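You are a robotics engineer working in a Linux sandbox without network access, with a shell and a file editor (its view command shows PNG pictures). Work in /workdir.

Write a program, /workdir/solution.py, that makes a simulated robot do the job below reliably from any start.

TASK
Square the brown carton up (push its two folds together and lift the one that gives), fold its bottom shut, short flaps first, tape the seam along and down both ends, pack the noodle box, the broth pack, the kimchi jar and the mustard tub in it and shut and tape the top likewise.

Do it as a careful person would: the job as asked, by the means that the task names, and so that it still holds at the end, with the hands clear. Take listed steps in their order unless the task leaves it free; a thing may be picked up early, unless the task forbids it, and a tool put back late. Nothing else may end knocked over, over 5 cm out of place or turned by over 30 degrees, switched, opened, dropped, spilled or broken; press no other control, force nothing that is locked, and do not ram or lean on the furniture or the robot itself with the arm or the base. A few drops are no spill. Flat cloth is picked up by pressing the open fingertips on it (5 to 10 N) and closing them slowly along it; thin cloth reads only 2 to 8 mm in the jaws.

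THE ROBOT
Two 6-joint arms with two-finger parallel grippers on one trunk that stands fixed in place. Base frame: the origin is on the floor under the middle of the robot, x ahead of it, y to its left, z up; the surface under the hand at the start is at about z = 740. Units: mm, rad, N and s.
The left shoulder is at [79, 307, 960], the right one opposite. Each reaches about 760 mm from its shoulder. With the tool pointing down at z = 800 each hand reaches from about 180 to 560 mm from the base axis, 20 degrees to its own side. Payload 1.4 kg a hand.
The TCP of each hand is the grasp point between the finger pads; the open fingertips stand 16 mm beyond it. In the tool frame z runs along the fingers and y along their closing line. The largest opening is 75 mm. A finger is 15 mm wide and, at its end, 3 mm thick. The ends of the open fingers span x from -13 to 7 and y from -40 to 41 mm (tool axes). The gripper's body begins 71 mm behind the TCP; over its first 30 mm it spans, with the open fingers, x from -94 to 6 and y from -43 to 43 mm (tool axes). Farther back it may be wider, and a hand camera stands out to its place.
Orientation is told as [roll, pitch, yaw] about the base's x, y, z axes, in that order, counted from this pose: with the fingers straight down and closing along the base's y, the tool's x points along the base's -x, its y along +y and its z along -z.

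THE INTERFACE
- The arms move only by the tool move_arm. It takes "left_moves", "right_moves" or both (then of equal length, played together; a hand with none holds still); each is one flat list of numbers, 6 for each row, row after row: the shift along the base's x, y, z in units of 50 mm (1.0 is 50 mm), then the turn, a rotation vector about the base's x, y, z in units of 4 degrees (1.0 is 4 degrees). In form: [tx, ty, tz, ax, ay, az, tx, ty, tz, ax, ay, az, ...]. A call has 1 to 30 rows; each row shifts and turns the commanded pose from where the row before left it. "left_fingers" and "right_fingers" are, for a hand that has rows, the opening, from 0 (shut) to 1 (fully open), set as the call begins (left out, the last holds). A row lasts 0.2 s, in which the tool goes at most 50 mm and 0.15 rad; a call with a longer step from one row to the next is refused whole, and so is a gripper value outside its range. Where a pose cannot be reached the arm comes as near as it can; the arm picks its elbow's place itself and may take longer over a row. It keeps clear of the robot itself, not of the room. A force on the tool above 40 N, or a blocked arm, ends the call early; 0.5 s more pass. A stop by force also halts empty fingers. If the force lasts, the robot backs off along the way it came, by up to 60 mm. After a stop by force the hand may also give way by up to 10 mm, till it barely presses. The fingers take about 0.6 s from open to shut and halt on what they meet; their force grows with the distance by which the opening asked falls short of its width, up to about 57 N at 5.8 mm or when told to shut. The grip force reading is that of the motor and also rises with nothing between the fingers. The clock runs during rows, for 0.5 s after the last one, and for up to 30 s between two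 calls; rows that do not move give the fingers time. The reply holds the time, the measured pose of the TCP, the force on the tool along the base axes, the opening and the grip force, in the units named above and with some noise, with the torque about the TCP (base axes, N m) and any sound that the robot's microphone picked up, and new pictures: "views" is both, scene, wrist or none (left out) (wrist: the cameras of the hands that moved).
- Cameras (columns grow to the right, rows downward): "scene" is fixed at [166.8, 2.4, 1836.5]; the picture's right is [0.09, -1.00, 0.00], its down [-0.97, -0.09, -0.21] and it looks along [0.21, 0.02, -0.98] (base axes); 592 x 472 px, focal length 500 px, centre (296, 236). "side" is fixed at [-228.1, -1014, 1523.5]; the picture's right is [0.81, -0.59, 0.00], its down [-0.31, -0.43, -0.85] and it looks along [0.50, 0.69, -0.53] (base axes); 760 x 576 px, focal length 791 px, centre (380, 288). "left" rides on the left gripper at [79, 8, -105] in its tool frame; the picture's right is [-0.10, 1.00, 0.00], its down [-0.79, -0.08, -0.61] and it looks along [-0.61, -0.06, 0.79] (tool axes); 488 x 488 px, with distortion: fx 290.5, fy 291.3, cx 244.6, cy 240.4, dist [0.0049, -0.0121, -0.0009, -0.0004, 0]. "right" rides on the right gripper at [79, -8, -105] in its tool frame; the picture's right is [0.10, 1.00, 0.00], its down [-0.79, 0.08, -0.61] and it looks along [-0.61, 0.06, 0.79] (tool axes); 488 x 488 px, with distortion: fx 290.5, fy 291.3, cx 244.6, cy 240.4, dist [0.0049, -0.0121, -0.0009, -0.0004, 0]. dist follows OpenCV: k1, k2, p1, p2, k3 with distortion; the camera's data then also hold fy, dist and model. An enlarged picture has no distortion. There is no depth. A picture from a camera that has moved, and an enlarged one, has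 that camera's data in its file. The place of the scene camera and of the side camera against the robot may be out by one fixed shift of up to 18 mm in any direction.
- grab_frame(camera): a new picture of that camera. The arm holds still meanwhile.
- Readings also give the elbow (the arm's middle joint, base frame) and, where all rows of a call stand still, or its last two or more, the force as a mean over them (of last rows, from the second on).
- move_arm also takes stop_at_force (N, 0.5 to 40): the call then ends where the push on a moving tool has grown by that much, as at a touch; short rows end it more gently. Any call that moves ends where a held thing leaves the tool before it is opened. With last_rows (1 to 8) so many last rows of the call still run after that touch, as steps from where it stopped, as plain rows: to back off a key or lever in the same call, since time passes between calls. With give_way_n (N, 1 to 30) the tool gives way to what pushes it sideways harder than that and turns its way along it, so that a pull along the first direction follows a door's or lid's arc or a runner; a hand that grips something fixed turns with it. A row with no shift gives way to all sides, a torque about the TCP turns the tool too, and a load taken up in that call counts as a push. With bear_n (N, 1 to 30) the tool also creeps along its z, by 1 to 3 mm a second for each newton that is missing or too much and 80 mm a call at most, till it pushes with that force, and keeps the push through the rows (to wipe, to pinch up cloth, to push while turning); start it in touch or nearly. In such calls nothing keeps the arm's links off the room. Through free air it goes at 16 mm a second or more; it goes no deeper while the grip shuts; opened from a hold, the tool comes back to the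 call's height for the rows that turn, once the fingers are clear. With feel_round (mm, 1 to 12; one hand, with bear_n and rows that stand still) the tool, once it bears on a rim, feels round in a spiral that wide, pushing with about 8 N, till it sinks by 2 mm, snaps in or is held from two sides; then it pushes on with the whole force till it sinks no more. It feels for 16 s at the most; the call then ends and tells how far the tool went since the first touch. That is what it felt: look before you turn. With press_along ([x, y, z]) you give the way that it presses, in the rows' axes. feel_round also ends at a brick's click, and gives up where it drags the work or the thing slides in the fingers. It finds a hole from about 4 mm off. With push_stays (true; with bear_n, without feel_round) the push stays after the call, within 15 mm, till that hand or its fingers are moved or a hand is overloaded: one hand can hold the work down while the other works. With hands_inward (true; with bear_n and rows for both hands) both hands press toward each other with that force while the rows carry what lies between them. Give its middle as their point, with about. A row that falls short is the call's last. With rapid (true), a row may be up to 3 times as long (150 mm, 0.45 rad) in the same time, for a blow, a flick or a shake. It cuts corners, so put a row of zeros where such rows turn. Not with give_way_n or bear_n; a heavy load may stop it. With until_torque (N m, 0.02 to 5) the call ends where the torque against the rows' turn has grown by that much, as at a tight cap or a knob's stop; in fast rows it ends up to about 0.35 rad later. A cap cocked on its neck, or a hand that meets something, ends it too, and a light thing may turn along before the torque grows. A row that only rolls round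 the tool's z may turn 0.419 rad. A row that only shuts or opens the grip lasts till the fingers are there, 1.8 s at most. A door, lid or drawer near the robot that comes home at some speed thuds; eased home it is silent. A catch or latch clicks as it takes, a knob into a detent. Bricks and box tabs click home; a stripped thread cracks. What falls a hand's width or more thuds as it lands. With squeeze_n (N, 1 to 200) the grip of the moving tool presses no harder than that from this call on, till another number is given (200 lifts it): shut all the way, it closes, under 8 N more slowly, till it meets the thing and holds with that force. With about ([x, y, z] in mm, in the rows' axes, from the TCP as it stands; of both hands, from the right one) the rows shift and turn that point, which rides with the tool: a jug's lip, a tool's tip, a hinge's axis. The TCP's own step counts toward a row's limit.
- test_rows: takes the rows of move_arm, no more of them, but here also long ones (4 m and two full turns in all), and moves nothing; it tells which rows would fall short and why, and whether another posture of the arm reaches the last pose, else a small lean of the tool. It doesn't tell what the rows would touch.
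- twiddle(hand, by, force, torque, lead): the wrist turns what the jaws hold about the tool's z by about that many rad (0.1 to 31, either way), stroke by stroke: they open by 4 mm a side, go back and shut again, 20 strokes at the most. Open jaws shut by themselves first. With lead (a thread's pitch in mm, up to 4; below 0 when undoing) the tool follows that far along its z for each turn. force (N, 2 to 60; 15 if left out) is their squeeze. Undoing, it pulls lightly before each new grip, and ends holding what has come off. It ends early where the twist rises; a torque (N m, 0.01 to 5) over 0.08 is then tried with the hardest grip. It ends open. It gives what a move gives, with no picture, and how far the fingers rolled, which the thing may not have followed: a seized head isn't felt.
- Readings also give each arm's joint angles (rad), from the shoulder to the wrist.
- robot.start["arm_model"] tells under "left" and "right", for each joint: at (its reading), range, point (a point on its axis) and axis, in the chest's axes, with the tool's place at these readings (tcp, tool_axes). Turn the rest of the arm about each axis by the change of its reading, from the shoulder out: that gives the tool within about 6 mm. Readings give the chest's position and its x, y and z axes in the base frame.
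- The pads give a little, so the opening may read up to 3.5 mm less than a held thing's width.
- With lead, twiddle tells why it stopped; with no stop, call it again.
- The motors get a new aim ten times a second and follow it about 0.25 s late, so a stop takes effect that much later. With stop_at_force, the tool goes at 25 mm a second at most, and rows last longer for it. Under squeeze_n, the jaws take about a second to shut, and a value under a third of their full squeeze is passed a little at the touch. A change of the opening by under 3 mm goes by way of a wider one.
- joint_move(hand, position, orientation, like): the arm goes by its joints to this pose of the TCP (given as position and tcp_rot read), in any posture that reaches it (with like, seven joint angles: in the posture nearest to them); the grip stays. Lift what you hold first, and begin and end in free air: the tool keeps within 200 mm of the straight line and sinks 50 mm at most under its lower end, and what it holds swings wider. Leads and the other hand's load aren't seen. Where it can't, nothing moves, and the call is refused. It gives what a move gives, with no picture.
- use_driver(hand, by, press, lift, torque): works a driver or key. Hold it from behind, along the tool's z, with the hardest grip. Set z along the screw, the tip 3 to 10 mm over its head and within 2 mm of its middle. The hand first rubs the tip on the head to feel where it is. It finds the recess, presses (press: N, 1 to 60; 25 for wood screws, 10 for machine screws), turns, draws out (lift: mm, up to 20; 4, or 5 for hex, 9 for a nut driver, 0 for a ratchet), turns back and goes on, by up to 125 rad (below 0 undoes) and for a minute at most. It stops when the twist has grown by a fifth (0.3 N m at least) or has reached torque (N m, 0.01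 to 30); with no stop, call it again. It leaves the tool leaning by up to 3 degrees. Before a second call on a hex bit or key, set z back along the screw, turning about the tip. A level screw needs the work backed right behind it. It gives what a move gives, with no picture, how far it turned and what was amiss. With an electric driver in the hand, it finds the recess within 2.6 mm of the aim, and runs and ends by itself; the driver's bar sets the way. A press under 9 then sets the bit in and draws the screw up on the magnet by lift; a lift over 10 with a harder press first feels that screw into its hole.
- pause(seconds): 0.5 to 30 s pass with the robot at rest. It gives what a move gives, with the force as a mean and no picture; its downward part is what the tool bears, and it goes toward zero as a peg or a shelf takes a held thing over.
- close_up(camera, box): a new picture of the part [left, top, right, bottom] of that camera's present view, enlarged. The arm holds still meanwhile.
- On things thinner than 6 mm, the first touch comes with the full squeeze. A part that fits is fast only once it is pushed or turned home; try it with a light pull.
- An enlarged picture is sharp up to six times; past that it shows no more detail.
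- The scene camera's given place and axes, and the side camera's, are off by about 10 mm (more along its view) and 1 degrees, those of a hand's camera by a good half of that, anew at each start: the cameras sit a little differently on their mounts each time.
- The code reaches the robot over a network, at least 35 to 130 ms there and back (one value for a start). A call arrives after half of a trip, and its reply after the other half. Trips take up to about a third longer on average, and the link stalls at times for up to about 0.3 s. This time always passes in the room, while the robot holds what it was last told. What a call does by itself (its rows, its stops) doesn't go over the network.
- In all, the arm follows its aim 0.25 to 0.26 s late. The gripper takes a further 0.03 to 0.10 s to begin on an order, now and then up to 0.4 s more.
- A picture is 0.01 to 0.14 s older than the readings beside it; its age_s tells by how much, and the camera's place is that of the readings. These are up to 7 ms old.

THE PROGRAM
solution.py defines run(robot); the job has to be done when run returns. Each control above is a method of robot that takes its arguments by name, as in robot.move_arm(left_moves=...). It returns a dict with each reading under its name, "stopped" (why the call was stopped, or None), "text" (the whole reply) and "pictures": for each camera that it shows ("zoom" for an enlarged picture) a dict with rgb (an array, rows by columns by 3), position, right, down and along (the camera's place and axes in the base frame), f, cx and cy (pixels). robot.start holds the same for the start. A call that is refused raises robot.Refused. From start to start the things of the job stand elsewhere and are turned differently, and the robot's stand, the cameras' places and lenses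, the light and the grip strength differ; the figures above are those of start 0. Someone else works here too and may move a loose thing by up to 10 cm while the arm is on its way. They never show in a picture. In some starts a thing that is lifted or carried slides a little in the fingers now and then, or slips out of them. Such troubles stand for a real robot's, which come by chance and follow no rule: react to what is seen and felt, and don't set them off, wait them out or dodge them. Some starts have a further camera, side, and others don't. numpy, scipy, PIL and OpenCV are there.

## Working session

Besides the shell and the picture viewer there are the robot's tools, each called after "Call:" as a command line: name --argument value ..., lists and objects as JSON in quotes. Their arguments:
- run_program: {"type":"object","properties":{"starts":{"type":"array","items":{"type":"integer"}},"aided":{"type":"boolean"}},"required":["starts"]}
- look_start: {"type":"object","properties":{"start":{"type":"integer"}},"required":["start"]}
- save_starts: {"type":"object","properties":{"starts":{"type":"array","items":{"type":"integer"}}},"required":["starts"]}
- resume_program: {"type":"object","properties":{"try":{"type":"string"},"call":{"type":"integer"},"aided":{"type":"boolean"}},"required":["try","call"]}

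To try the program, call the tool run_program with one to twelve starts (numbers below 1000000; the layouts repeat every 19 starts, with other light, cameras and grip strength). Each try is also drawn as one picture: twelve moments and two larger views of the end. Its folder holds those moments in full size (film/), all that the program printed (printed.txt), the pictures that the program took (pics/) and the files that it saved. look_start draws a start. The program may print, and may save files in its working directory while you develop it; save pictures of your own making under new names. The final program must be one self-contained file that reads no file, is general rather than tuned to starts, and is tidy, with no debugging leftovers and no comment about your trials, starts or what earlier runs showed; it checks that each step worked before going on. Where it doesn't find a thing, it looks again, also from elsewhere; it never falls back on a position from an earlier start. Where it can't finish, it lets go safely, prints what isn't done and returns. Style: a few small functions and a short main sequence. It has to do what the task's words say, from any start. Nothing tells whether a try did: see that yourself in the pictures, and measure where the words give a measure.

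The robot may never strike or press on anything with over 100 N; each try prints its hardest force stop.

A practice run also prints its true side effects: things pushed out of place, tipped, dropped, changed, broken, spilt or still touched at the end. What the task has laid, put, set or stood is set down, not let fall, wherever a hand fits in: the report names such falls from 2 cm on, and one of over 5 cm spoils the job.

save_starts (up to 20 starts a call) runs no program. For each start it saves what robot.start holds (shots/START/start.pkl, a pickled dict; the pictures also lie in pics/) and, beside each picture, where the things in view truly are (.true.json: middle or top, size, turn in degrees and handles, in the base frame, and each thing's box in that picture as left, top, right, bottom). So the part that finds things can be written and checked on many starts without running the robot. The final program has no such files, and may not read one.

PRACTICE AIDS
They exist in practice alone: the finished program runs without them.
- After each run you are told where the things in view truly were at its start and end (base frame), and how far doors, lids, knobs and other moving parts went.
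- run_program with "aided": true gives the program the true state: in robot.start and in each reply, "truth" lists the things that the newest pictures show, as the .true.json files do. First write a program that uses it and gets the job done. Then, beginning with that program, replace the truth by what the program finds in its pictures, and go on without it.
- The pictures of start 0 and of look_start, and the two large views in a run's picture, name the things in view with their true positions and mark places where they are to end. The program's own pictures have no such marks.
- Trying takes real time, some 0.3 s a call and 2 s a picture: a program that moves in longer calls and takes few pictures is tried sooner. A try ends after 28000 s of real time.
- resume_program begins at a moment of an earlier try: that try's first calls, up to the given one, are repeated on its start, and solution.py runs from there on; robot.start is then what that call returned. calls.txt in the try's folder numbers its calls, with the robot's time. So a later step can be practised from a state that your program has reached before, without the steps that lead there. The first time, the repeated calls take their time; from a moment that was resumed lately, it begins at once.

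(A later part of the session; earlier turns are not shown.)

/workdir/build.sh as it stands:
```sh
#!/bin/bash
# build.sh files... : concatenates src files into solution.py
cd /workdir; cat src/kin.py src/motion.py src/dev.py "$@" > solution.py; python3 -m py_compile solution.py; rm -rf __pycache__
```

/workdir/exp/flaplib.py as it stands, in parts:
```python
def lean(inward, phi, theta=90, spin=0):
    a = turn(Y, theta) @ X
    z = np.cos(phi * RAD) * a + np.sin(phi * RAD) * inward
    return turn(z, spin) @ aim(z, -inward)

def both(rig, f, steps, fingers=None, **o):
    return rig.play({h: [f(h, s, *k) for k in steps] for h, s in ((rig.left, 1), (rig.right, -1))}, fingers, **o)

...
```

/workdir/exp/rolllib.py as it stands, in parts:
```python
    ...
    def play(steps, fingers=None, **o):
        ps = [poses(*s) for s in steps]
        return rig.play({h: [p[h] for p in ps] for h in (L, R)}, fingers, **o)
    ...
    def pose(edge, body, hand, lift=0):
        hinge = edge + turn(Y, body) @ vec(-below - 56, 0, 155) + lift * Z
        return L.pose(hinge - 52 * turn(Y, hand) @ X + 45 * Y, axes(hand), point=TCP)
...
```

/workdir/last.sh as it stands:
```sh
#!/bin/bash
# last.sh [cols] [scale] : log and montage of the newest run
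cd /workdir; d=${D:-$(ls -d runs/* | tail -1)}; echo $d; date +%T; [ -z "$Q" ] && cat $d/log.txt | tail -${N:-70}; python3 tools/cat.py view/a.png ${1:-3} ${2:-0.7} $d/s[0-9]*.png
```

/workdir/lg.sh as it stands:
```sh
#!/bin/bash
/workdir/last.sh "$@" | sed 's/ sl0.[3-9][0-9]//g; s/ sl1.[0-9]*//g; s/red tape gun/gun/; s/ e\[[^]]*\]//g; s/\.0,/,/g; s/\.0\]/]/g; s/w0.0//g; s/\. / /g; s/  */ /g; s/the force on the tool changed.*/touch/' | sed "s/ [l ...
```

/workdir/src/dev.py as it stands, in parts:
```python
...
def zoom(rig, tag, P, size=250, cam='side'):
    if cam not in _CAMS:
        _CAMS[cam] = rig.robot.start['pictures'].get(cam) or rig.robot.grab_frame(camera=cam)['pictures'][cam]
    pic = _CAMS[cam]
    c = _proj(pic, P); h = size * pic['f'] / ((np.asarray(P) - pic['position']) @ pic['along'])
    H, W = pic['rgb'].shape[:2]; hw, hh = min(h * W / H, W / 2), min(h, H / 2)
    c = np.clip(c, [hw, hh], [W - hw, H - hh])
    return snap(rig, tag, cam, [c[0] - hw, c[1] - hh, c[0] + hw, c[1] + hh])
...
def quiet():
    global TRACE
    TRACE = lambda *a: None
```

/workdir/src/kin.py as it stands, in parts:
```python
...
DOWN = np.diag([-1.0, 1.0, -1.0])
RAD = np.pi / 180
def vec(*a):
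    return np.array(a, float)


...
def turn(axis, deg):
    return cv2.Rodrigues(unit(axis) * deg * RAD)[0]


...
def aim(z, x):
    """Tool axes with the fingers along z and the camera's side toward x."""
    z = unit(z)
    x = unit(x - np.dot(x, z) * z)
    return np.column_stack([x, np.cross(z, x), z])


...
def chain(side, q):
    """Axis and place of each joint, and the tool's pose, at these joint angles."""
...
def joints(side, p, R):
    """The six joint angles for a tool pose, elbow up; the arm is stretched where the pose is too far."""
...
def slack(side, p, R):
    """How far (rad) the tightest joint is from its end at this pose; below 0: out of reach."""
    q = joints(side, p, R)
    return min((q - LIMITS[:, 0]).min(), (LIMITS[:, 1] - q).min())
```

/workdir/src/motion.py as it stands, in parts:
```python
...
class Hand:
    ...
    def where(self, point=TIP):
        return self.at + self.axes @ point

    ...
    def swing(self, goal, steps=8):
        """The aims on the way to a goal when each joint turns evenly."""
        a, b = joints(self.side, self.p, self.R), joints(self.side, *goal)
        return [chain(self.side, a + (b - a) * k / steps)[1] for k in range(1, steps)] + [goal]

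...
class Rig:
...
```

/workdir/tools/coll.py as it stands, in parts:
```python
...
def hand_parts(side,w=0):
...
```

```bash
cd /workdir && cat tools/coll.py tools/layouts.py; ls shots/6 shots/6/pics; ls view | head -50
```

```text
import sys; sys.path.insert(0,'/workdir/src')
from kin import *
TIP=vec(-3,0,16)
def _box(lo,hi,step=8):
    g=[np.linspace(a,b,max(2,int((b-a)/step)+1)) for a,b in zip(lo,hi)]
    P=np.stack(np.meshgrid(*g,indexing='ij'),-1).reshape(-1,3)
    on=np.zeros(len(P),bool)
    for k in range(3): on|=(P[:,k]==lo[k])|(P[:,k]==hi[k])
    return P[on]
def hand_parts(side,w=0):
    s=1 if side=='left' else -1
    fing=[]
    for z in np.arange(16,-63,-4.):
        xl=np.interp(-z,[-16,30,50,63],[-7,-50,-96,-96]); t=np.interp(-z,[-16,10,52,63],[2.5,7.5,24,24])
        for x in np.linspace(xl,5,max(2,int((5-xl)/6)+1)):
            for y in (w/2,w/2+t):
                fing+= [(x,y,z),(x,-y,z)]
    cyl=[(-44+28*np.cos(a),28*np.sin(a),z) for a in np.arange(0,6.28,.3) for z in np.arange(-190,-84,8)]
    return dict(finger=np.array(fing),body=_box((-98,-42,-85),(4,42,-62)),cyl=np.array(cyl),
      cam=_box((63,8*s-17,-139),(97,8*s+17,-105)),stalk=_box((-16,-7,-130),(63,7,-116)))
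def motor(side,p,R):
    q=joints(side,p,R); h,_=chain(side,q)
    ax,pl=h[4]; a4,p4=h[3]
    return ax,pl
def plate_dist(P,o,A,lo,hi):
    L=(P-o)@A; d=np.maximum(np.array(lo)-L,L-np.array(hi))
    return np.where((d<=0).all(1),d.max(1),np.linalg.norm(np.maximum(d,0),axis=1))
def carton(top,flaps,yaw=0):
    """top: centre at long-flap hinge height. flaps: dict near, far, left, right angles"""
    Q=turn(Z,yaw); out={}
    for n,o,half,dist,dz in (('near',-X,113,75,0),('far',X,113,75,0),('left',Y,74,110,-4),('right',-Y,74,110,-4)):
        o=Q@o; t=np.cross(Z,o); h=top+dist*o+dz*Z
        out[n+'_wall']=(h,np.column_stack([t,Z,o]),(-half,-110,0),(half,0,3.5))
        a=flaps[n]*RAD; up=Z*np.cos(a)-o*np.sin(a); nn=o*np.cos(a)+Z*np.sin(a)
        out[n]=(h,np.column_stack([t,up,nn]),(-half,0,0),(half,75,3.5))
    return out
def clear(side,p,R,C,w=0,skip=(),thr=12):
    res=[]
    for k,P in hand_parts(side,w).items():
        W=p+P@R.T
        for n,pl in C.items():
            if (k,n) in skip: continue
            d=plate_dist(W,*pl).min()
            if d<thr: res.append('%s/%s %.0f'%(k,n,d))
    return res
def cloud(side,p,R,w=0): return p+np.vstack(list(hand_parts(side,w).values()))@R.T
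def between(a,b):
    from scipy.spatial import cKDTree
    return cKDTree(a).query(b)[0].min()
import json,glob,numpy as np
def layout(n):
    T={}
    for f in glob.glob(f'/workdir/shots/{n}/pics/*.true.json'):
        for t in json.load(open(f))['things']: T[t['name']]=t
    b=T['brown carton back wall']; ax=-np.array(b['axis']); ax[2]=0; ax/=np.linalg.norm(ax)
    side=np.array([-ax[1],ax[0],0]); c=np.array(b['pivot'])+185*side; c[2]=740
    return c,ax,side,T
shots/6:
pics
start.pkl

shots/6/pics:
000_left.json
000_left.png
000_left.true.json
000_right.json
000_right.png
000_right.true.json
000_scene.json
000_scene.png
000_scene.true.json
000_side.json
000_side.png
000_side.true.json
a.png
b.png
m0.png
m1.png
m2.png
m3.png
```

View /workdir/start0/pics/000_side.png

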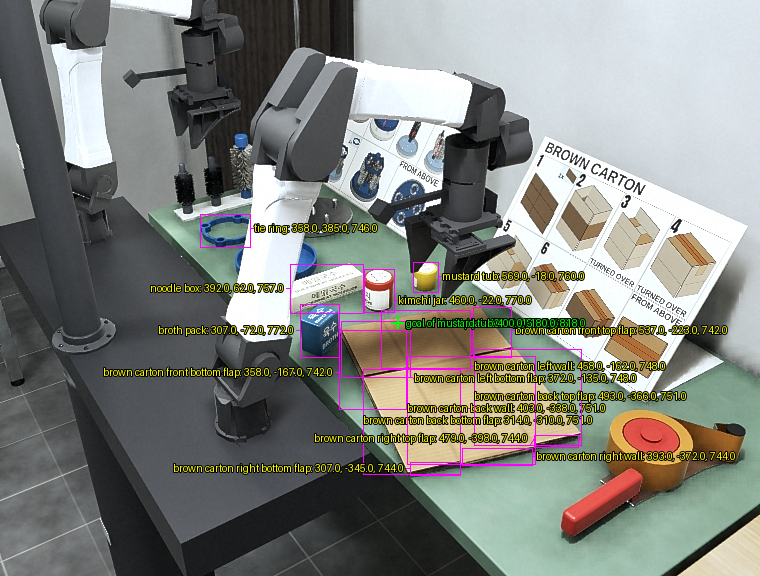

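```bash
cd /workdir && cat shots/6/pics/000_scene.true.json | python3 -c "
import json,sys
d=json.load(sys.stdin)
for t in d['things']: print(json.dumps(t)[:330])
print([k for k in d if k!='things'])"; ls runs/059_start6 runs/059_start6/film; cat tools/lay.py | head -40
```

```text
{"name": "brown carton", "centre": [396.0, -35.0, 742.0], "size": [220.0, 111.0, 4.0], "yaw": -90.0, "tilt": 0, "foot_top_z": [740.0, 743.0]}
{"name": "noodle box", "centre": [411.0, 259.0, 757.0], "size": [150.0, 48.0, 34.0], "yaw": -8.0, "tilt": 0, "foot_top_z": [740.0, 774.0], "box": [384, 284, 451, 365]}
{"name": "brown carton inside", "top": [346.0, -35.0, 818.0], "size": [208.0, 138.0], "yaw": -90.0}
{"name": "broth pack", "centre": [429.0, 158.0, 772.0], "size": [56.0, 40.0, 64.0], "yaw": -113.0, "tilt": 0, "foot_top_z": [740.0, 804.0], "box": [346, 284, 385, 326]}
{"name": "kimchi jar", "centre": [604.0, 205.0, 770.0], "size": [54.0, 54.0, 60.0], "yaw": -64.0, "tilt": 0, "foot_top_z": [740.0, 800.0], "box": [332, 390, 366, 424]}
{"name": "mustard tub", "centre": [568.0, 332.0, 760.0], "size": [46.0, 46.0, 40.0], "yaw": -113.0, "tilt": 0, "foot_top_z": [740.0, 780.0], "box": [408, 409, 439, 437]}
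{"name": "brown carton front bottom flap", "centre": [302.0, -35.0, 742.0], "handles": [[272.0, 1.0, 742.0]], "moves": "turns", "axis": [0.0, 1.0, 0.0], "pivot": [340.0, -35.0, 742.0], "now": 0.0, "shut_open": [90.0, 0.0], "box": [276, 187, 358, 249]}
{"name": "brown carton left bottom flap", "centre": [306.0, 0.0, 748.0], "handles": [[276.0, -24.0, 749.0]], "moves": "turns", "axis": [0.0, -1.0, 0.03], "pivot": [344.0, 0.0, 748.0], "now": 0.0, "shut_open": [90.0, 0.0], "box": [277, 188, 358, 250]}
{"name": "brown carton back bottom flap", "centre": [301.0, -185.0, 751.0], "handles": [[271.0, -220.0, 751.0]], "moves": "turns", "axis": [0.0, -1.0, 0.0], "pivot": [339.0, -185.0, 751.0], "now": 0.0, "shut_open": [90.0, 0.0], "box": [184, 143, 292, 215]}
{"name": "brown carton left wall", "centre": [396.0, 0.0, 748.0], "moves": "turns", "axis": [-1.0, 0.0, 0.0], "pivot": [396.0, -75.0, 749.0], "now": 2.0, "shut_open": [90.0, 0.0], "box": [251, 218, 343, 298]}
{"name": "brown carton right bottom flap", "centre": [305.0, -220.0, 744.0], "handles": [[275.0, -196.0, 744.0]], "moves": "turns", "axis": [0.0, 1.0, -0.03], "pivot": [343.0, -220.0, 744.0], "now": -0.0, "shut_open": [90.0, 0.0]}
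{"name": "brown carton back wall", "centre": [395.0, -185.0, 751.0], "moves": "turns", "axis": [-1.0, 0.0, 0.0], "pivot": [395.0, -295.0, 749.0], "now": 178.0, "shut_open": [90.0, 0.0], "box": [153, 171, 277, 264]}
{"name": "splash pan", "centre": [375.0, 410.0, 749.0], "size": [160.0, 160.0, 18.0], "yaw": -78.0, "tilt": 0, "foot_top_z": [740.0, 758.0], "box": [455, 299, 546, 389]}
{"name": "brown carton right wall", "centre": [395.0, -221.0, 744.0], "moves": "turns", "axis": [-1.0, 0.0, 0.0], "pivot": [395.0, -145.0, 743.0], "now": 2.0, "shut_open": [90.0, 0.0]}
{"name": "brown carton left top flap", "centre": [486.0, -1.0, 748.0], "handles": [[516.0, -1.0, 748.0]], "moves": "turns", "axis": [0.0, 1.0, -0.03], "pivot": [448.0, -1.0, 748.0], "now": 0.0, "shut_open": [90.0, 0.0], "box": [233, 263, 318, 332]}
{"name": "brown carton front top flap", "centre": [490.0, -36.0, 742.0], "handles": [[519.0, -36.0, 742.0]], "moves": "turns", "axis": [0.0, -1.0, 0.0], "pivot": [452.0, -36.0, 742.0], "now": 0.0, "shut_open": [90.0, 0.0], "box": [201, 264, 316, 334]}
['time_s']
runs/059_start6:
calls.txt
film
film.png
log.txt
pics
printed.txt
s01_grip.png
s02_125.png
s03_145.png
s04_165.png
s05_128.png
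s06_down.png
s07_done.png
solution.py

runs/059_start6/film:
00_226s.png
01_226s.png
02_240s.png
03_240s.png
04_255s.png
05_255s.png
06_269s.png
07_269s.png
08_269s.png
09_269s.png
10_282s.png
11_282s.png
import json,glob,numpy as np,cv2
ims=[]
for n in range(19):
    T={}
    for f in glob.glob(f'shots/{n}/pics/*.true.json'):
        for t in json.load(open(f))['things']: T[t['name']]=t
    s=0.3; W,H=int(1250*s),int(720*s); im=np.full((H,W,3),255,'u1')
    px=lambda p:(int((560-p[1])*s),int((800-p[0])*s))
    def box(c,sz,yaw,col,fill=1):
        a=np.radians(yaw);u=np.array([np.cos(a),np.sin(a)]);v=np.array([-u[1],u[0]])
        P=np.array([px(np.array(c[:2])+i*u*sz[0]/2+j*v*sz[1]/2) for i,j in((1,1),(1,-1),(-1,-1),(-1,1))])
        cv2.fillPoly(im,[P],col) if fill else cv2.polylines(im,[P],1,col)
    box((10,0),(300,860),0,(200,200,200))
    b=T['brown carton back wall']; ax=-np.array(b['axis'][:2]); c={'yaw':np.degrees(np.arctan2(ax[1],ax[0]))-90}
    a=np.radians(c['yaw']);u=np.array([np.cos(a),np.sin(a)]); cc=np.array(b['pivot'][:2])-185*u
    print(n,cc.round(),round(c['yaw']+90),[(k,t['centre'][:2],t['size'],t['yaw']) for k,t in T.items() if 'leaflet' in k or 'gun' in k])
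    box(cc,(370,262),c['yaw'],(120,180,220))
    for k,t in T.items():
        if 'carton' in k and 'leaflet' not in k or 'size' not in t or 'centre' not in t: continue
        col={'noodle box':(90,90,90),'broth pack':(200,60,0),'kimchi jar':(0,0,220),'mustard tub':(0,200,230),'red tape gun':(80,80,255)}.get(k)
        box(t['centre'],t['size'],t['yaw'],col or (0,150,0),col is not None)
    for y in (300,-300): cv2.circle(im,px((60,y)),int(500*s),(255,150,255),1)
    cv2.line(im,px((0,0)),px((800,0)),(180,180,180))
    cv2.putText(im,'%d (%d,%d) %d'%(n,*cc,c['yaw']+90),(4,14),0,.45,(0,0,0)); cv2.rectangle(im,(0,0),(W-1,H-1),(0,0,0))
    ims.append(im)
ims.append(ims[0]*0)
cv2.imwrite('view/a.png',np.vstack([np.hstack(ims[i:i+4]) for i in range(0,20,4)]))
```

View /workdir/runs/059_start6/s07_done.png

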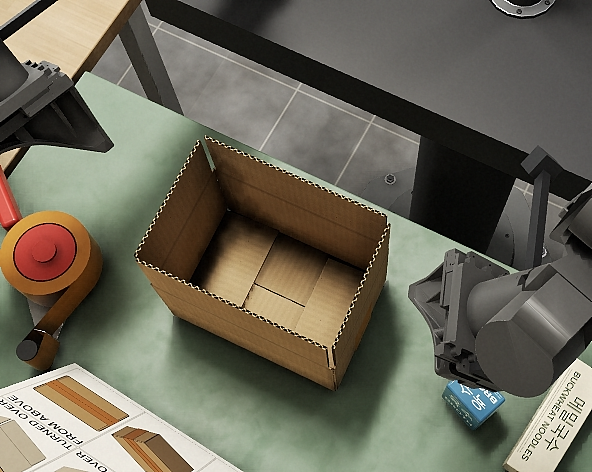

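```bash
cd /workdir && python3 tools/lay.py > /dev/null; cp view/a.png view/lay.png; tail -5 runs/059_start6/log.txt | cut -c1-300
```

```text
  t278.5 l p[426  24 857] e[ 0.  9. -3.] er2.7 F[-3.  6. -0.] w0.0 sl0.72 | r p[ 423 -227  854] e[ -3. -13.  -7.] er3.6 F[-2. -6.  0.] w0.0 sl0.37 
TRUTH down rW=88 lW=88 bW=92 lB=90 rB=92 fB=90 bB=90 lT=0 rT=-0 fT=1 bT=0 brown carton [477.0, -101.0, 861.0] yaw-91.0 tilt117
  t280.2 l p[428  50 860] e[3. 0. 1.] er0.4 F[ 1. -0.  0.] w0.0 sl0.66 | r p[ 424 -252  861] e[-0. -2.  2.] er0.6 F[-2.  1.  0.] w0.0 sl0.31 
  t281.6 l p[ 422   75 1004] e[3. 0. 1.] er0.3 F[ 2. -1. -0.] w0.0 sl0.70 | r p[ 418 -277 1001] e[-0. -2. -1.] er0.3 F[ 2. -1.  1.] w0.0 sl0.29 
TRUTH done rW=88 lW=88 bW=92 lB=90 rB=91 lT=0 rT=-0 fT=1 bT=0 brown carton [493.0, -98.0, 797.0] yaw-89.0 tilt90 red tape gun [494.0, -402.0, 769.0] yaw54.0 tilt0
```

View /workdir/view/lay.png

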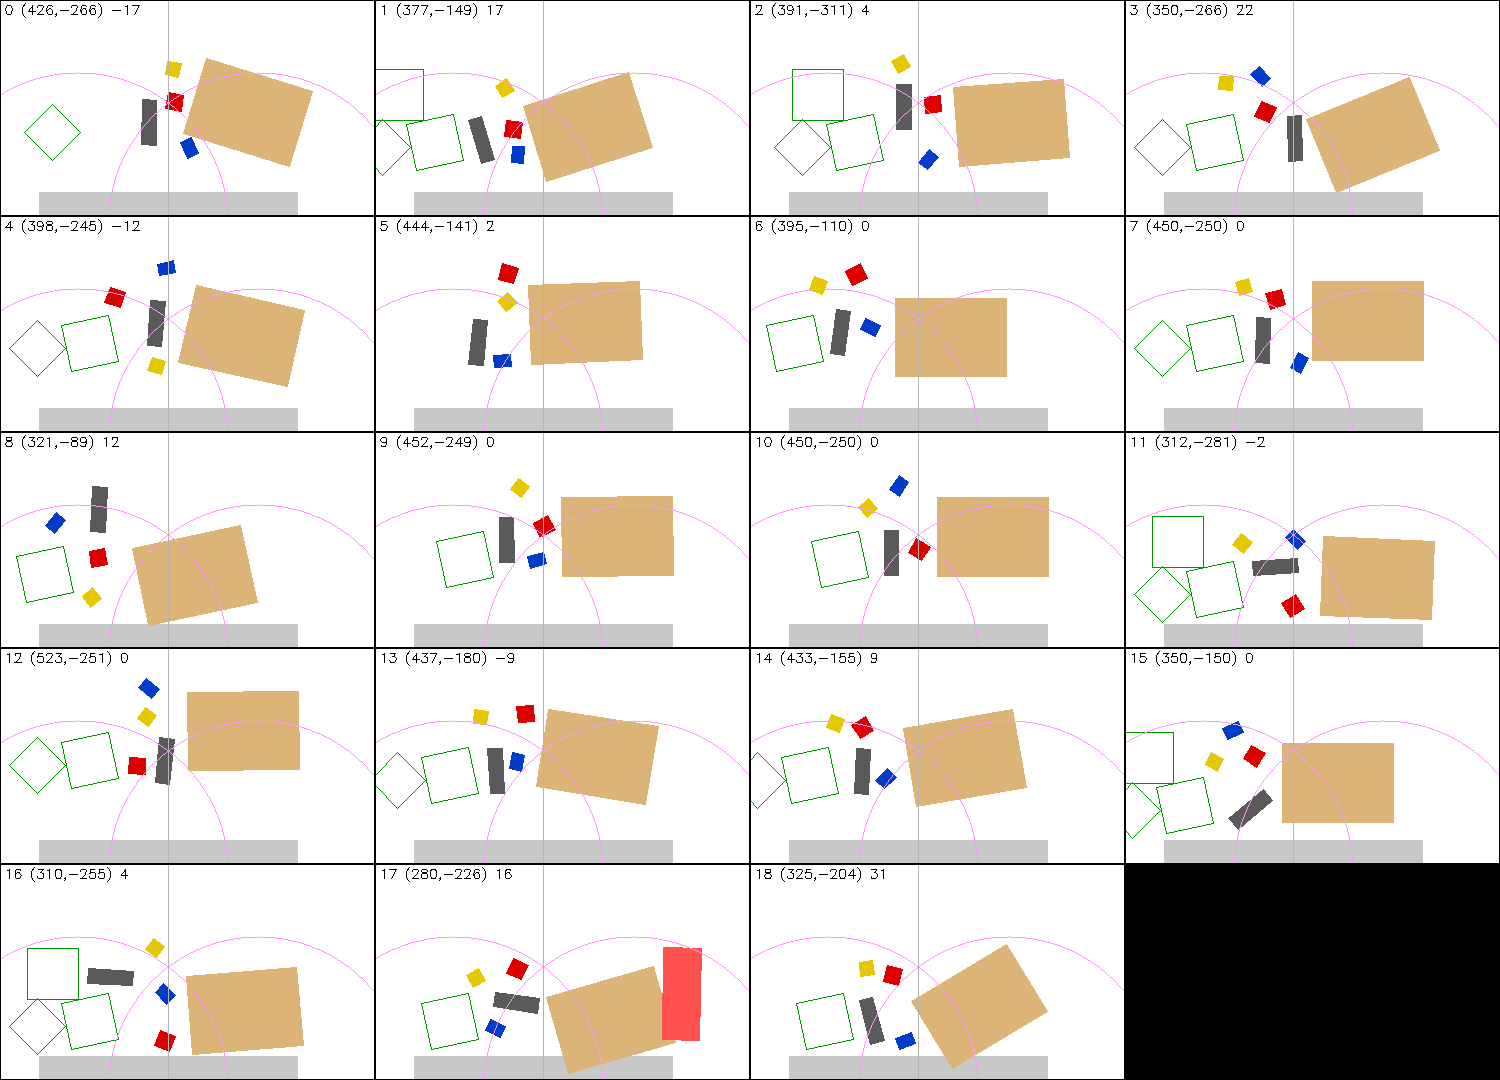

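```bash
cd /workdir && cat > tools/wristpic.py <<'E'
import sys,pickle,json; sys.path.insert(0,'/workdir/src'); sys.path.insert(0,'/workdir/tools')
from kin import *
import coll
out=[]
for n in range(19):
    s=pickle.load(open(f'shots/{n}/start.pkl','rb'))
    if 'side' not in s['pictures']: continue
    pic=s['pictures']['side']
    for side in ('left','right'):
        p=np.array(s[side+'_position']); R=Rotation.from_euler('xyz',s[side+'_tcp_rot']).as_matrix()@DOWN
        h,_=chain(side,joints(side,p,R)); ax,pl=h[4]
        d=pl-pic['position']; z=d@pic['along']
        print(n,side,round(z),np.round(pic['along'],2),round(abs(ax@pic['along']),2),round(pic['cx']+pic['f']*(d@pic['right'])/z),round(pic['cy']+pic['f']*(d@pic['down'])/z))
E
python3 tools/wristpic.py
```

```text
0 left 1466 [ 0.5   0.69 -0.53] 0.7 182 47
0 right 1020 [ 0.5   0.69 -0.53] 0.52 449 153
1 left 1037 [ 0.28  0.73 -0.62] 0.63 248 -47
1 right 583 [ 0.28  0.73 -0.62] 0.6 438 45
2 left 466 [-0.22 -0.71 -0.67] 0.41 536 484
2 right 931 [-0.22 -0.71 -0.67] 0.27 311 7
3 left 1416 [ 0.23  0.69 -0.68] 0.47 280 -15
3 right 992 [ 0.23  0.69 -0.68] 0.41 424 168
4 left 1317 [ 0.28  0.6  -0.75] 0.51 157 -19
4 right 929 [ 0.28  0.6  -0.75] 0.41 328 219
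5 left 1189 [ 0.37  0.76 -0.53] 0.0 294 76
5 right 1008 [ 0.37  0.76 -0.53] 0.72 391 152
6 left 1146 [ 0.33  0.66 -0.67] 0.15 303 75
6 right 942 [ 0.33  0.66 -0.67] 0.69 342 185
7 left 962 [ 0.32  0.57 -0.75] 0.53 158 -134
7 right 618 [ 0.32  0.57 -0.75] 0.45 417 88
8 left 1521 [ 0.32  0.55 -0.77] 0.18 336 151
8 right 1366 [ 0.32  0.55 -0.77] 0.61 380 246
9 left 1175 [ 0.33  0.69 -0.65] 0.12 286 29
9 right 979 [ 0.33  0.69 -0.65] 0.49 410 111
10 left 811 [ 0.32  0.67 -0.67] 0.09 244 44
10 right 568 [ 0.32  0.67 -0.67] 0.47 351 122
11 left 1120 [ 0.26  0.75 -0.61] 0.47 318 -49
11 right 643 [ 0.26  0.75 -0.61] 0.39 497 81
12 left 507 [ 0.31 -0.5  -0.81] 0.07 196 452
12 right 832 [ 0.31 -0.5  -0.81] 0.13 463 60
13 left 449 [-0.08 -0.61 -0.79] 0.4 581 560
13 right 871 [-0.08 -0.61 -0.79] 0.28 332 11
14 left 460 [-0.16 -0.54 -0.83] 0.45 699 487
14 right 797 [-0.16 -0.54 -0.83] 0.43 350 7
15 left 465 [-0.18 -0.7  -0.69] 0.57 645 420
15 right 820 [-0.18 -0.7  -0.69] 0.61 385 -6
16 left 468 [-0.21 -0.59 -0.78] 0.41 516 494
16 right 825 [-0.21 -0.59 -0.78] 0.37 250 28
17 left 894 [ 0.01 -0.82 -0.57] 0.48 274 127
17 right 1157 [ 0.01 -0.82 -0.57] 0.17 302 40
18 left 886 [ 0.33  0.74 -0.58] 0.14 374 20
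18 right 642 [ 0.33  0.74 -0.58] 0.6 468 35
```

```bash
cd /workdir && cat > tools/wristpic.py <<'E'
import sys,pickle,json; sys.path.insert(0,'/workdir/src'); sys.path.insert(0,'/workdir/tools')
from kin import *
import coll
out=[]
for n,side in ((10,'right'),(5,'left'),(12,'left'),(4,'right')):
    s=pickle.load(open(f'shots/{n}/start.pkl','rb'))
    pic=s['pictures']['side']
    p=np.array(s[side+'_position']); R=Rotation.from_euler('xyz',s[side+'_tcp_rot']).as_matrix()@DOWN
    h,_=chain(side,joints(side,p,R)); ax,pl=h[4]; a4,p4=h[3]
    def pr(P):
        d=P-pic['position']; z=d@pic['along']
        return np.array([pic['cx']+pic['f']*(d@pic['right'])/z,pic['cy']+pic['f']*(d@pic['down'])/z])
    c=pr(pl-30*Z); hw=190*pic['f']/((pl-pic['position'])@pic['along']); k=300/hw
    M=np.array([[k,0,300-k*c[0]],[0,k,300-k*c[1]]])
    im=cv2.warpAffine(pic['rgb'][...,::-1].copy(),M,(600,600),flags=cv2.INTER_CUBIC)
    im=(255*(im/255.)**0.55).astype('u1')
    q=lambda P:tuple(int(v) for v in M@np.r_[pr(P),1])
    for t in range(-100,101,20): cv2.circle(im,q(pl+t*ax),2,(0,0,255) if t else (0,255,0),-1)
    for t in range(-60,61,20): cv2.circle(im,q(p4+t*a4),2,(255,0,0),-1)
    for t in range(0,183,20): cv2.circle(im,q(pl+t*R[:,2]),2,(0,255,255),-1)
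    cv2.circle(im,q(p+R@vec(-3,38,16)),3,(255,0,255),-1);cv2.circle(im,q(p+R@vec(-3,-38,16)),3,(255,0,255),-1)
    out.append(im)
cv2.imwrite('view/a.png',np.vstack([np.hstack(out[:2]),np.hstack(out[2:])]))
E
python3 tools/wristpic.py
```

```text
(no output)
```

View /workdir/view/a.png

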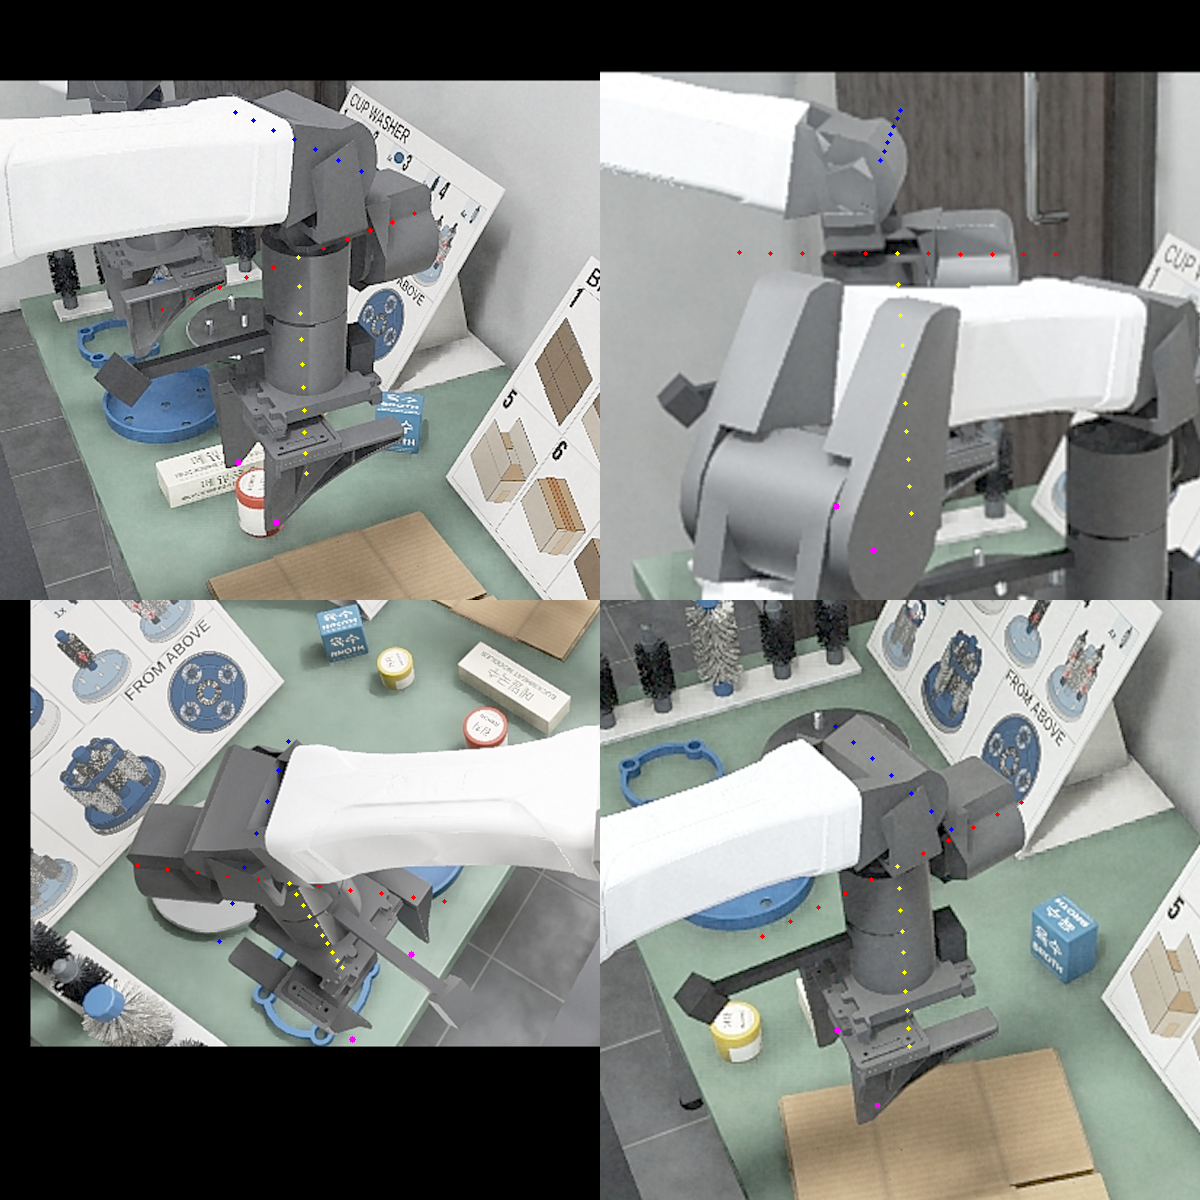

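```bash
cd /workdir && cat > tools/packkin.py <<'E'
import sys; sys.path.insert(0,'/workdir/src'); sys.path.insert(0,'/workdir/tools')
from kin import *
import coll
def cloud(side,p,R,w):
    key=(side,w)
    if key not in cloud.c: cloud.c[key]=np.vstack(list(coll.hand_parts(side,w).values()))[::3]
    W=p+cloud.c[key]@R.T
    h,_=chain(side,joints(side,p,R)); ax,pl=h[4]; a4,p4=h[3]; u=np.cross(ax,a4)
    M=[pl-t*ax+29*(np.cos(a)*a4+np.sin(a)*u) for t in np.arange(-40,85,12) for a in np.arange(0,6.28,.5)]
    return np.vstack([W,M])
cloud.c={}
def gap(W,centre,az,top=931):
    Q=turn(Z,az); l=(W-vec(*centre,0))@Q
    dx=np.abs(l[:,0])-110; dy=np.abs(l[:,1])-75
    inside=(dx<0)&(dy<0)
    d=np.where(inside,-np.maximum(dx,dy),np.hypot(np.maximum(dx,0),np.maximum(dy,0))-3.5)
    up=l[:,2]-top
    return np.where(up>0,np.hypot(up,np.maximum(d,0)),np.where(inside,d,np.maximum(up,-d-3.5))).min()
def best(side,centre,az,Lc,ztip,w,yaws,betas=(-20,-10,0,10,20)):
    Q=turn(Z,az); P=vec(*centre,ztip)+Q@vec(*Lc,0); res=(-99,)
    for yaw in yaws:
        for b in betas:
            x=turn(Z,az+yaw)@X
            R=aim(-Z*np.cos(b*RAD)+x*np.sin(b*RAD),x); p=P-R@coll.TIP
            if slack(side,p,R)<0.03: continue
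            g=gap(cloud(side,p,R,w),centre,az)
            if g>res[0]: res=(g,yaw,b)
    return res
if __name__=='__main__':
  for side,centre,az in (('right',(400,-140),90),('left',(380,-60),90)):
    for name,ztip,w,yaws in (('noodle',767,56,(0,180)),('mustard',770,54,range(0,360,15)),('jar',789,62,range(0,360,15)),('broth40',793,48,(0,90,180,270)),('stack',810,56,range(0,360,15))):
        print(side,name)
        for c in (-45,-30,-15,0,15,30):
            print('  c%4d'%c,' '.join('%-14s'%('%d/%d/%d'%r if len(r)>1 else '-') for r in (best(side,centre,az,(L,c),ztip,w,yaws) for L in (-60,-30,0,30,60))))
E
time python3 tools/packkin.py
```

```text
right noodle
  c -45 -26/0/-20      -22/0/-20      -22/0/-10      -22/0/0        -25/180/-20   
  c -30 -16/0/-20      -10/0/-10      -10/0/0        -7/180/-20     -14/180/-20   
  c -15 -14/0/-20      -10/0/-10      -8/180/0       0/180/-10      -14/180/-20   
  c   0 -8/180/20      -2/0/-10       0/180/0        0/180/-10      -9/0/20       
  c  15 -2/180/20      1/180/10       6/0/0          2/0/10         -2/0/20       
  c  30 -7/180/20      -7/0/-10       -7/0/0         -7/0/10        -7/0/20       
right mustard
  c -45 -13/210/20     -13/210/20     -13/240/20     -21/0/0        -24/0/10      
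  c -30 -2/210/20      -7/0/-10       -7/0/0         -6/180/-10     -14/180/-20   
  c -15 0/195/20       -1/195/10      -4/195/0       0/180/-10      -14/180/-20   
  c   0 -2/195/20      0/15/-20       1/195/0        0/195/-20      -9/0/20       
  c  15 -2/180/20      2/180/10       9/180/0        2/0/10         -2/0/20       
  c  30 -6/180/20      -3/165/10      -4/15/10       -2/15/10       -5/15/20      
right jar
  c -45 -2/225/20      -2/225/20      -5/240/20      -19/240/10     -25/0/0       
  c -30 2/210/20       -4/210/20      -6/195/10      -10/0/10       -10/0/10      
  c -15 4/195/20       4/195/10       5/0/0          2/0/10         -5/0/20       
  c   0 -3/180/20      2/180/10       10/0/0         2/0/10         -2/0/20       
  c  15 3/180/20       2/180/10       5/0/0          5/0/20         5/0/20        
  c  30 -3/165/20      -2/150/10      -6/15/10       -3/15/20       -3/15/20      
right broth40
  c -45 -18/180/0      -18/0/-20      -18/0/-10      -18/0/0        -18/0/0       
  c -30 -4/180/10      -3/0/-10       -3/0/0         -3/0/10        -3/0/20       
  c -15 -4/180/10      0/0/-10        10/0/0         2/0/10         -1/0/20       
  c   0 -1/180/20      2/180/10       10/0/0         2/0/10         0/0/20        
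  c  15 5/180/20       2/180/10       10/0/0         6/0/20         8/0/20        
  c  30 -3/180/20      -3/0/-10       -3/0/0         -3/0/10        -3/0/20       
right stack
  c -45 3/225/20       3/225/20       -1/240/20      -17/240/10     -22/0/0       
  c -30 4/210/20       4/210/20       0/225/0        -7/0/0         -7/0/0        
  c -15 11/195/20      11/195/10      8/0/0          8/0/10         8/0/10        
  c   0 11/180/10      15/180/10      10/0/0         15/0/10        17/0/20       
  c  15 10/165/10      10/165/10      8/0/0          11/15/10       11/15/10      
  c  30 2/150/10       2/150/10       0/45/0         4/30/20        4/30/20       
left noodle
  c -45 -26/0/-20      -22/0/-20      -22/0/-10      -22/0/0        -43/0/0       
  c -30 -15/0/-20      -7/0/-20       -15/0/-10      -20/0/0        -27/0/10      
  c -15 -14/0/-20      0/0/-10        -3/0/0         -20/0/0        -27/0/10      
  c   0 -14/0/-20      0/0/-10        -1/0/0         -6/0/10        -27/0/10      
  c  15 -14/0/-20      0/0/-10        -1/0/0         -7/0/10        -10/0/20      
  c  30 -14/0/-20      -7/0/-20       -7/0/0         -7/0/10        -11/0/20      
left mustard
  c -45 -25/0/-20      -21/0/-20      -17/285/20     -13/315/20     -10/330/20    
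  c -30 -15/0/-20      -6/0/-10       -6/345/0       -5/345/10      0/330/20      
  c -15 -14/0/-20      0/0/-10        0/345/0        -4/345/10      -7/345/20     
  c   0 -14/0/-20      0/0/-10        1/15/0         -5/345/10      -8/345/20     
  c  15 -14/0/-20      0/0/-10        0/15/0         -5/15/10       -10/0/20      
  c  30 -14/0/-20      -6/0/-10       -6/0/0         -2/30/10       -11/0/20      
left jar
  c -45 -28/0/-20      -7/285/20      -8/285/20      -4/300/20      -1/315/20     
  c -30 -17/0/-20      -9/285/10      -8/315/10      -6/345/10      1/330/20      
  c -15 -14/0/-20      0/0/-10        5/0/0          2/345/10       -5/345/20     
  c   0 -14/0/-20      0/0/-10        10/0/0         1/0/10         -7/345/20     
  c  15 -9/150/10      0/0/-10        5/0/0          0/15/10        -8/0/10       
  c  30 -5/150/20      -7/150/10      -7/150/10      -1/30/10       -8/15/10      
left broth40
  c -45 -22/0/-20      -18/0/-20      -18/0/-10      -18/0/0        -18/0/0       
  c -30 -14/0/-20      -3/0/-10       -12/0/-10      -17/0/0        -4/0/10       
  c -15 -14/0/-20      0/0/-10        10/0/0         -17/0/0        -4/0/10       
  c   0 -14/0/-20      0/0/-10        10/0/0         1/0/10         -4/0/10       
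  c  15 -14/0/-20      0/0/-10        10/0/0         0/0/10         -4/0/10       
  c  30 -14/0/-20      -3/0/-10       -3/0/0         -3/0/10        -4/0/10       
left stack
  c -45 -25/0/-20      3/285/10       5/285/10       5/285/10       4/315/20      
  c -30 -15/0/-20      0/285/0        0/285/0        2/330/10       3/330/20      
  c -15 -14/0/-20      0/0/-10        6/345/0        10/345/10      10/345/10     
  c   0 -14/0/-20      0/0/-10        10/0/0         0/0/0          11/0/10       
  c  15 -1/150/0       0/0/-10        8/0/0          8/0/10         11/15/10      
  c  30 3/150/20       3/150/20       0/45/0         0/45/0         2/30/10       
real	0m14.484s
user	0m14.664s
sys	0m0.024s
```

```bash
cd /workdir
cat > exp/p1.py <<'E'
def run(robot):
    quiet()
    rig = Rig(robot); L, R = rig.left, rig.right
    top = vec(415, -101, 855)
    def look(tag): zoom(rig, tag, top, 200, 'side')
    def at(h, s, deg, r=56):
        P = top + vec(2, s * (110 - r * np.sin(deg * RAD)), -4 + r * np.cos(deg * RAD))
        n = vec(0, s * np.cos(deg * RAD), np.sin(deg * RAD))
        R = lean(-s * Y, np.interp(deg, (0, 90, 135, 160), (42, 40, 30, 18)), np.interp(deg, (-25, 40), (78, 87)))
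        return h.pose(P + 8 * n, R, -np.interp(deg, (-5, 15), (0, 3)) * n)
    rig.play({h: h.swing(at(h, s, -20, 100)) for h, s in ((rig.left, 1), (rig.right, -1))}, {rig.left: 0.65, rig.right: 0.65})
    both(rig, at, [(-25, 60), (0,), (20,), (40,), (65,), (90,), (105,)], speed=80)
    for hold in (2, 10, 20, 30):
        both(rig, at, [(90,), (105,)], speed=80)
        robot.pause(seconds=hold)
        look('held%d' % hold)
        both(rig, at, [(90,), (70,), (45,)], speed=100)
        look('free%d' % hold)
    robot.pause(seconds=20)
    look('later')
E
./build.sh exp/flaplib.py exp/p1.py
```

```text
(no output)
```

Call:
resume_program --try "059_start6" --call 204 --aided true

```text
start 6: the program ran to its end; ended at 388 s after 25 calls; force stops 0; side effects: none; picture: runs/060_start6/film.png
truly, at the start (base frame, mm): brown carton middle [396.0, -35.0, 742.0], turned -90.0 degrees; noodle box middle [411.0, 259.0, 757.0], turned -8.0 degrees; brown carton inside top [346.0, -35.0, 818.0], turned -90.0 degrees; broth pack middle [429.0, 158.0, 772.0], turned -113.0 degrees; kimchi jar middle [604.0, 205.0, 770.0], turned -64.0 degrees; mustard tub middle [568.0, 332.0, 760.0], turned -113.0 degrees; brown carton front bottom flap middle [302.0, -35.0, 742.0], turned to 0.0 degrees (shut 90.0, open 0.0); brown carton left bottom flap middle [306.0, 0.0, 748.0], turned to 0.0 degrees (shut 90.0, open 0.0); brown carton back bottom flap middle [301.0, -185.0, 751.0], turned to 0.0 degrees (shut 90.0, open 0.0); brown carton left wall middle [396.0, 0.0, 748.0], turned to 2.0 degrees (shut 90.0, open 0.0); brown carton right bottom flap middle [305.0, -220.0, 744.0], turned to -0.0 degrees (shut 90.0, open 0.0); brown carton back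 wall middle [395.0, -185.0, 751.0], turned to 178.0 degrees (shut 90.0, open 0.0); splash pan middle [375.0, 410.0, 749.0], turned -78.0 degrees; brown carton right wall middle [395.0, -221.0, 744.0], turned to 2.0 degrees (shut 90.0, open 0.0); brown carton left top flap middle [486.0, -1.0, 748.0], turned to 0.0 degrees (shut 90.0, open 0.0); brown carton front top flap middle [490.0, -36.0, 742.0], turned to 0.0 degrees (shut 90.0, open 0.0)
truly, at the end (base frame, mm): brown carton middle [489.0, -97.0, 797.0], turned -90.0 degrees; noodle box middle [411.0, 259.0, 757.0], turned -8.0 degrees; brown carton inside top [412.0, -97.0, 748.0], turned -90.0 degrees; broth pack middle [432.0, 161.0, 772.0], turned -112.0 degrees; kimchi jar middle [604.0, 205.0, 770.0], turned -64.0 degrees; mustard tub middle [568.0, 332.0, 760.0], turned -113.0 degrees; brown carton right top flap middle [410.0, -178.0, 866.0], turned to 64.1 degrees (shut 90.0, open 0.0); brown carton left top flap middle [414.0, -22.0, 867.0], turned to 62.4 degrees (shut 90.0, open 0.0); brown carton front top flap middle [488.0, -97.0, 891.0], turned to 0.7 degrees (shut 90.0, open 0.0); brown carton right wall middle [411.0, -212.0, 797.0], turned to 87.5 degrees (shut 90.0, open 0.0); brown carton back top flap middle [335.0, -103.0, 891.0], turned to 0.3 degrees (shut 90.0, open 0.0); brown carton left wall middle [412.0, 12.0, 797.0], turned to 87.5 degrees (shut 90.0, open 0.0); brown carton back wall middle [335.0, -103.0, 797.0], turned to 92.5 degrees (shut 90.0, open 0.0); brown carton right bottom flap middle [410.0, -174.0, 747.0], turned to 91.3 degrees (shut 90.0, open 0.0); brown carton left bottom flap middle [414.0, -26.0, 745.0], turned to 89.7 degrees (shut 90.0, open 0.0);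 brown carton back bottom flap middle [373.0, -103.0, 742.0], turned to 90.0 degrees (shut 90.0, open 0.0)
truly, parts that move: brown carton front bottom flap turns from 90 (shut) to 0 (open) degrees: 0 at the start, 0 to 90.2 on the way, 90 at the end; brown carton left bottom flap turns from 90 (shut) to 0 (open) degrees: 0 at the start, 0 to 91.8 on the way, 89.7 at the end; brown carton back bottom flap turns from 90 (shut) to 0 (open) degrees: 0 at the start, 0 to 90.4 on the way, 90 at the end; brown carton left wall turns from 90 (shut) to 0 (open) degrees: 2 at the start, 2 to 87.5 on the way, 87.5 at the end; brown carton right bottom flap turns from 90 (shut) to 0 (open) degrees: -0 at the start, -0 to 95.3 on the way, 91.3 at the end; brown carton back wall turns from 90 (shut) to 0 (open) degrees: 178 at the start, 92.5 to 178 on the way, 92.5 at the end; brown carton right wall turns from 90 (shut) to 0 (open) degrees: 2 at the start, 2 to 87.5 on the way, 87.5 at the end; brown carton left top flap turns from 90 (shut) to 0 (open) degrees: 0 at the start, 0 to 104.6 on the way, 62.4 at the end
```

```bash
cd /workdir && W=200 ./lg.sh 3 0.5
```

```text
runs/060_start6
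00:57:06
TRUTH held2 rW=88 lW=88 bW=92 lB=90 rB=91 fB=90 bB=90 lT=102 rT=106 fT=1 brown carton [489, -97, 797] yaw-90.0 tilt90
TRUTH free2 rW=88 lW=88 bW=92 lB=90 rB=91 fB=90 bB=90 lT=57 rT=60 fT=1 brown carton [489, -97, 797] yaw-90.0 tilt90
TRUTH held10 rW=88 lW=88 bW=92 lB=90 rB=91 fB=90 bB=90 lT=103 rT=108 fT=1 brown carton [489, -97, 797] yaw-90.0 tilt90
TRUTH free10 rW=88 lW=88 bW=92 lB=90 rB=91 fB=90 bB=90 lT=61 rT=64 fT=1 brown carton [489, -97, 797] yaw-90.0 tilt90
TRUTH held20 rW=88 lW=88 bW=92 lB=90 rB=91 fB=90 bB=90 lT=104 rT=107 fT=1 brown carton [489, -97, 797] yaw-90.0 tilt90
TRUTH free20 rW=88 lW=88 bW=92 lB=90 rB=91 fB=90 bB=90 lT=62 rT=64 fT=1 brown carton [489, -97, 797] yaw-90.0 tilt90
TRUTH held30 rW=88 lW=88 bW=92 lB=90 rB=91 fB=90 bB=90 lT=105 rT=107 fT=1 brown carton [489, -97, 797] yaw-90.0 tilt90
TRUTH free30 rW=88 lW=88 bW=92 lB=90 rB=91 fB=90 bB=90 lT=62 rT=64 fT=1 brown carton [489, -97, 797] yaw-90.0 tilt90
TRUTH later rW=88 lW=88 bW=92 lB=90 rB=91 fB=90 bB=90 lT=62 rT=64 fT=1 brown carton [489, -97, 797] yaw-90.0 tilt90
(864, 1140, 3)
```

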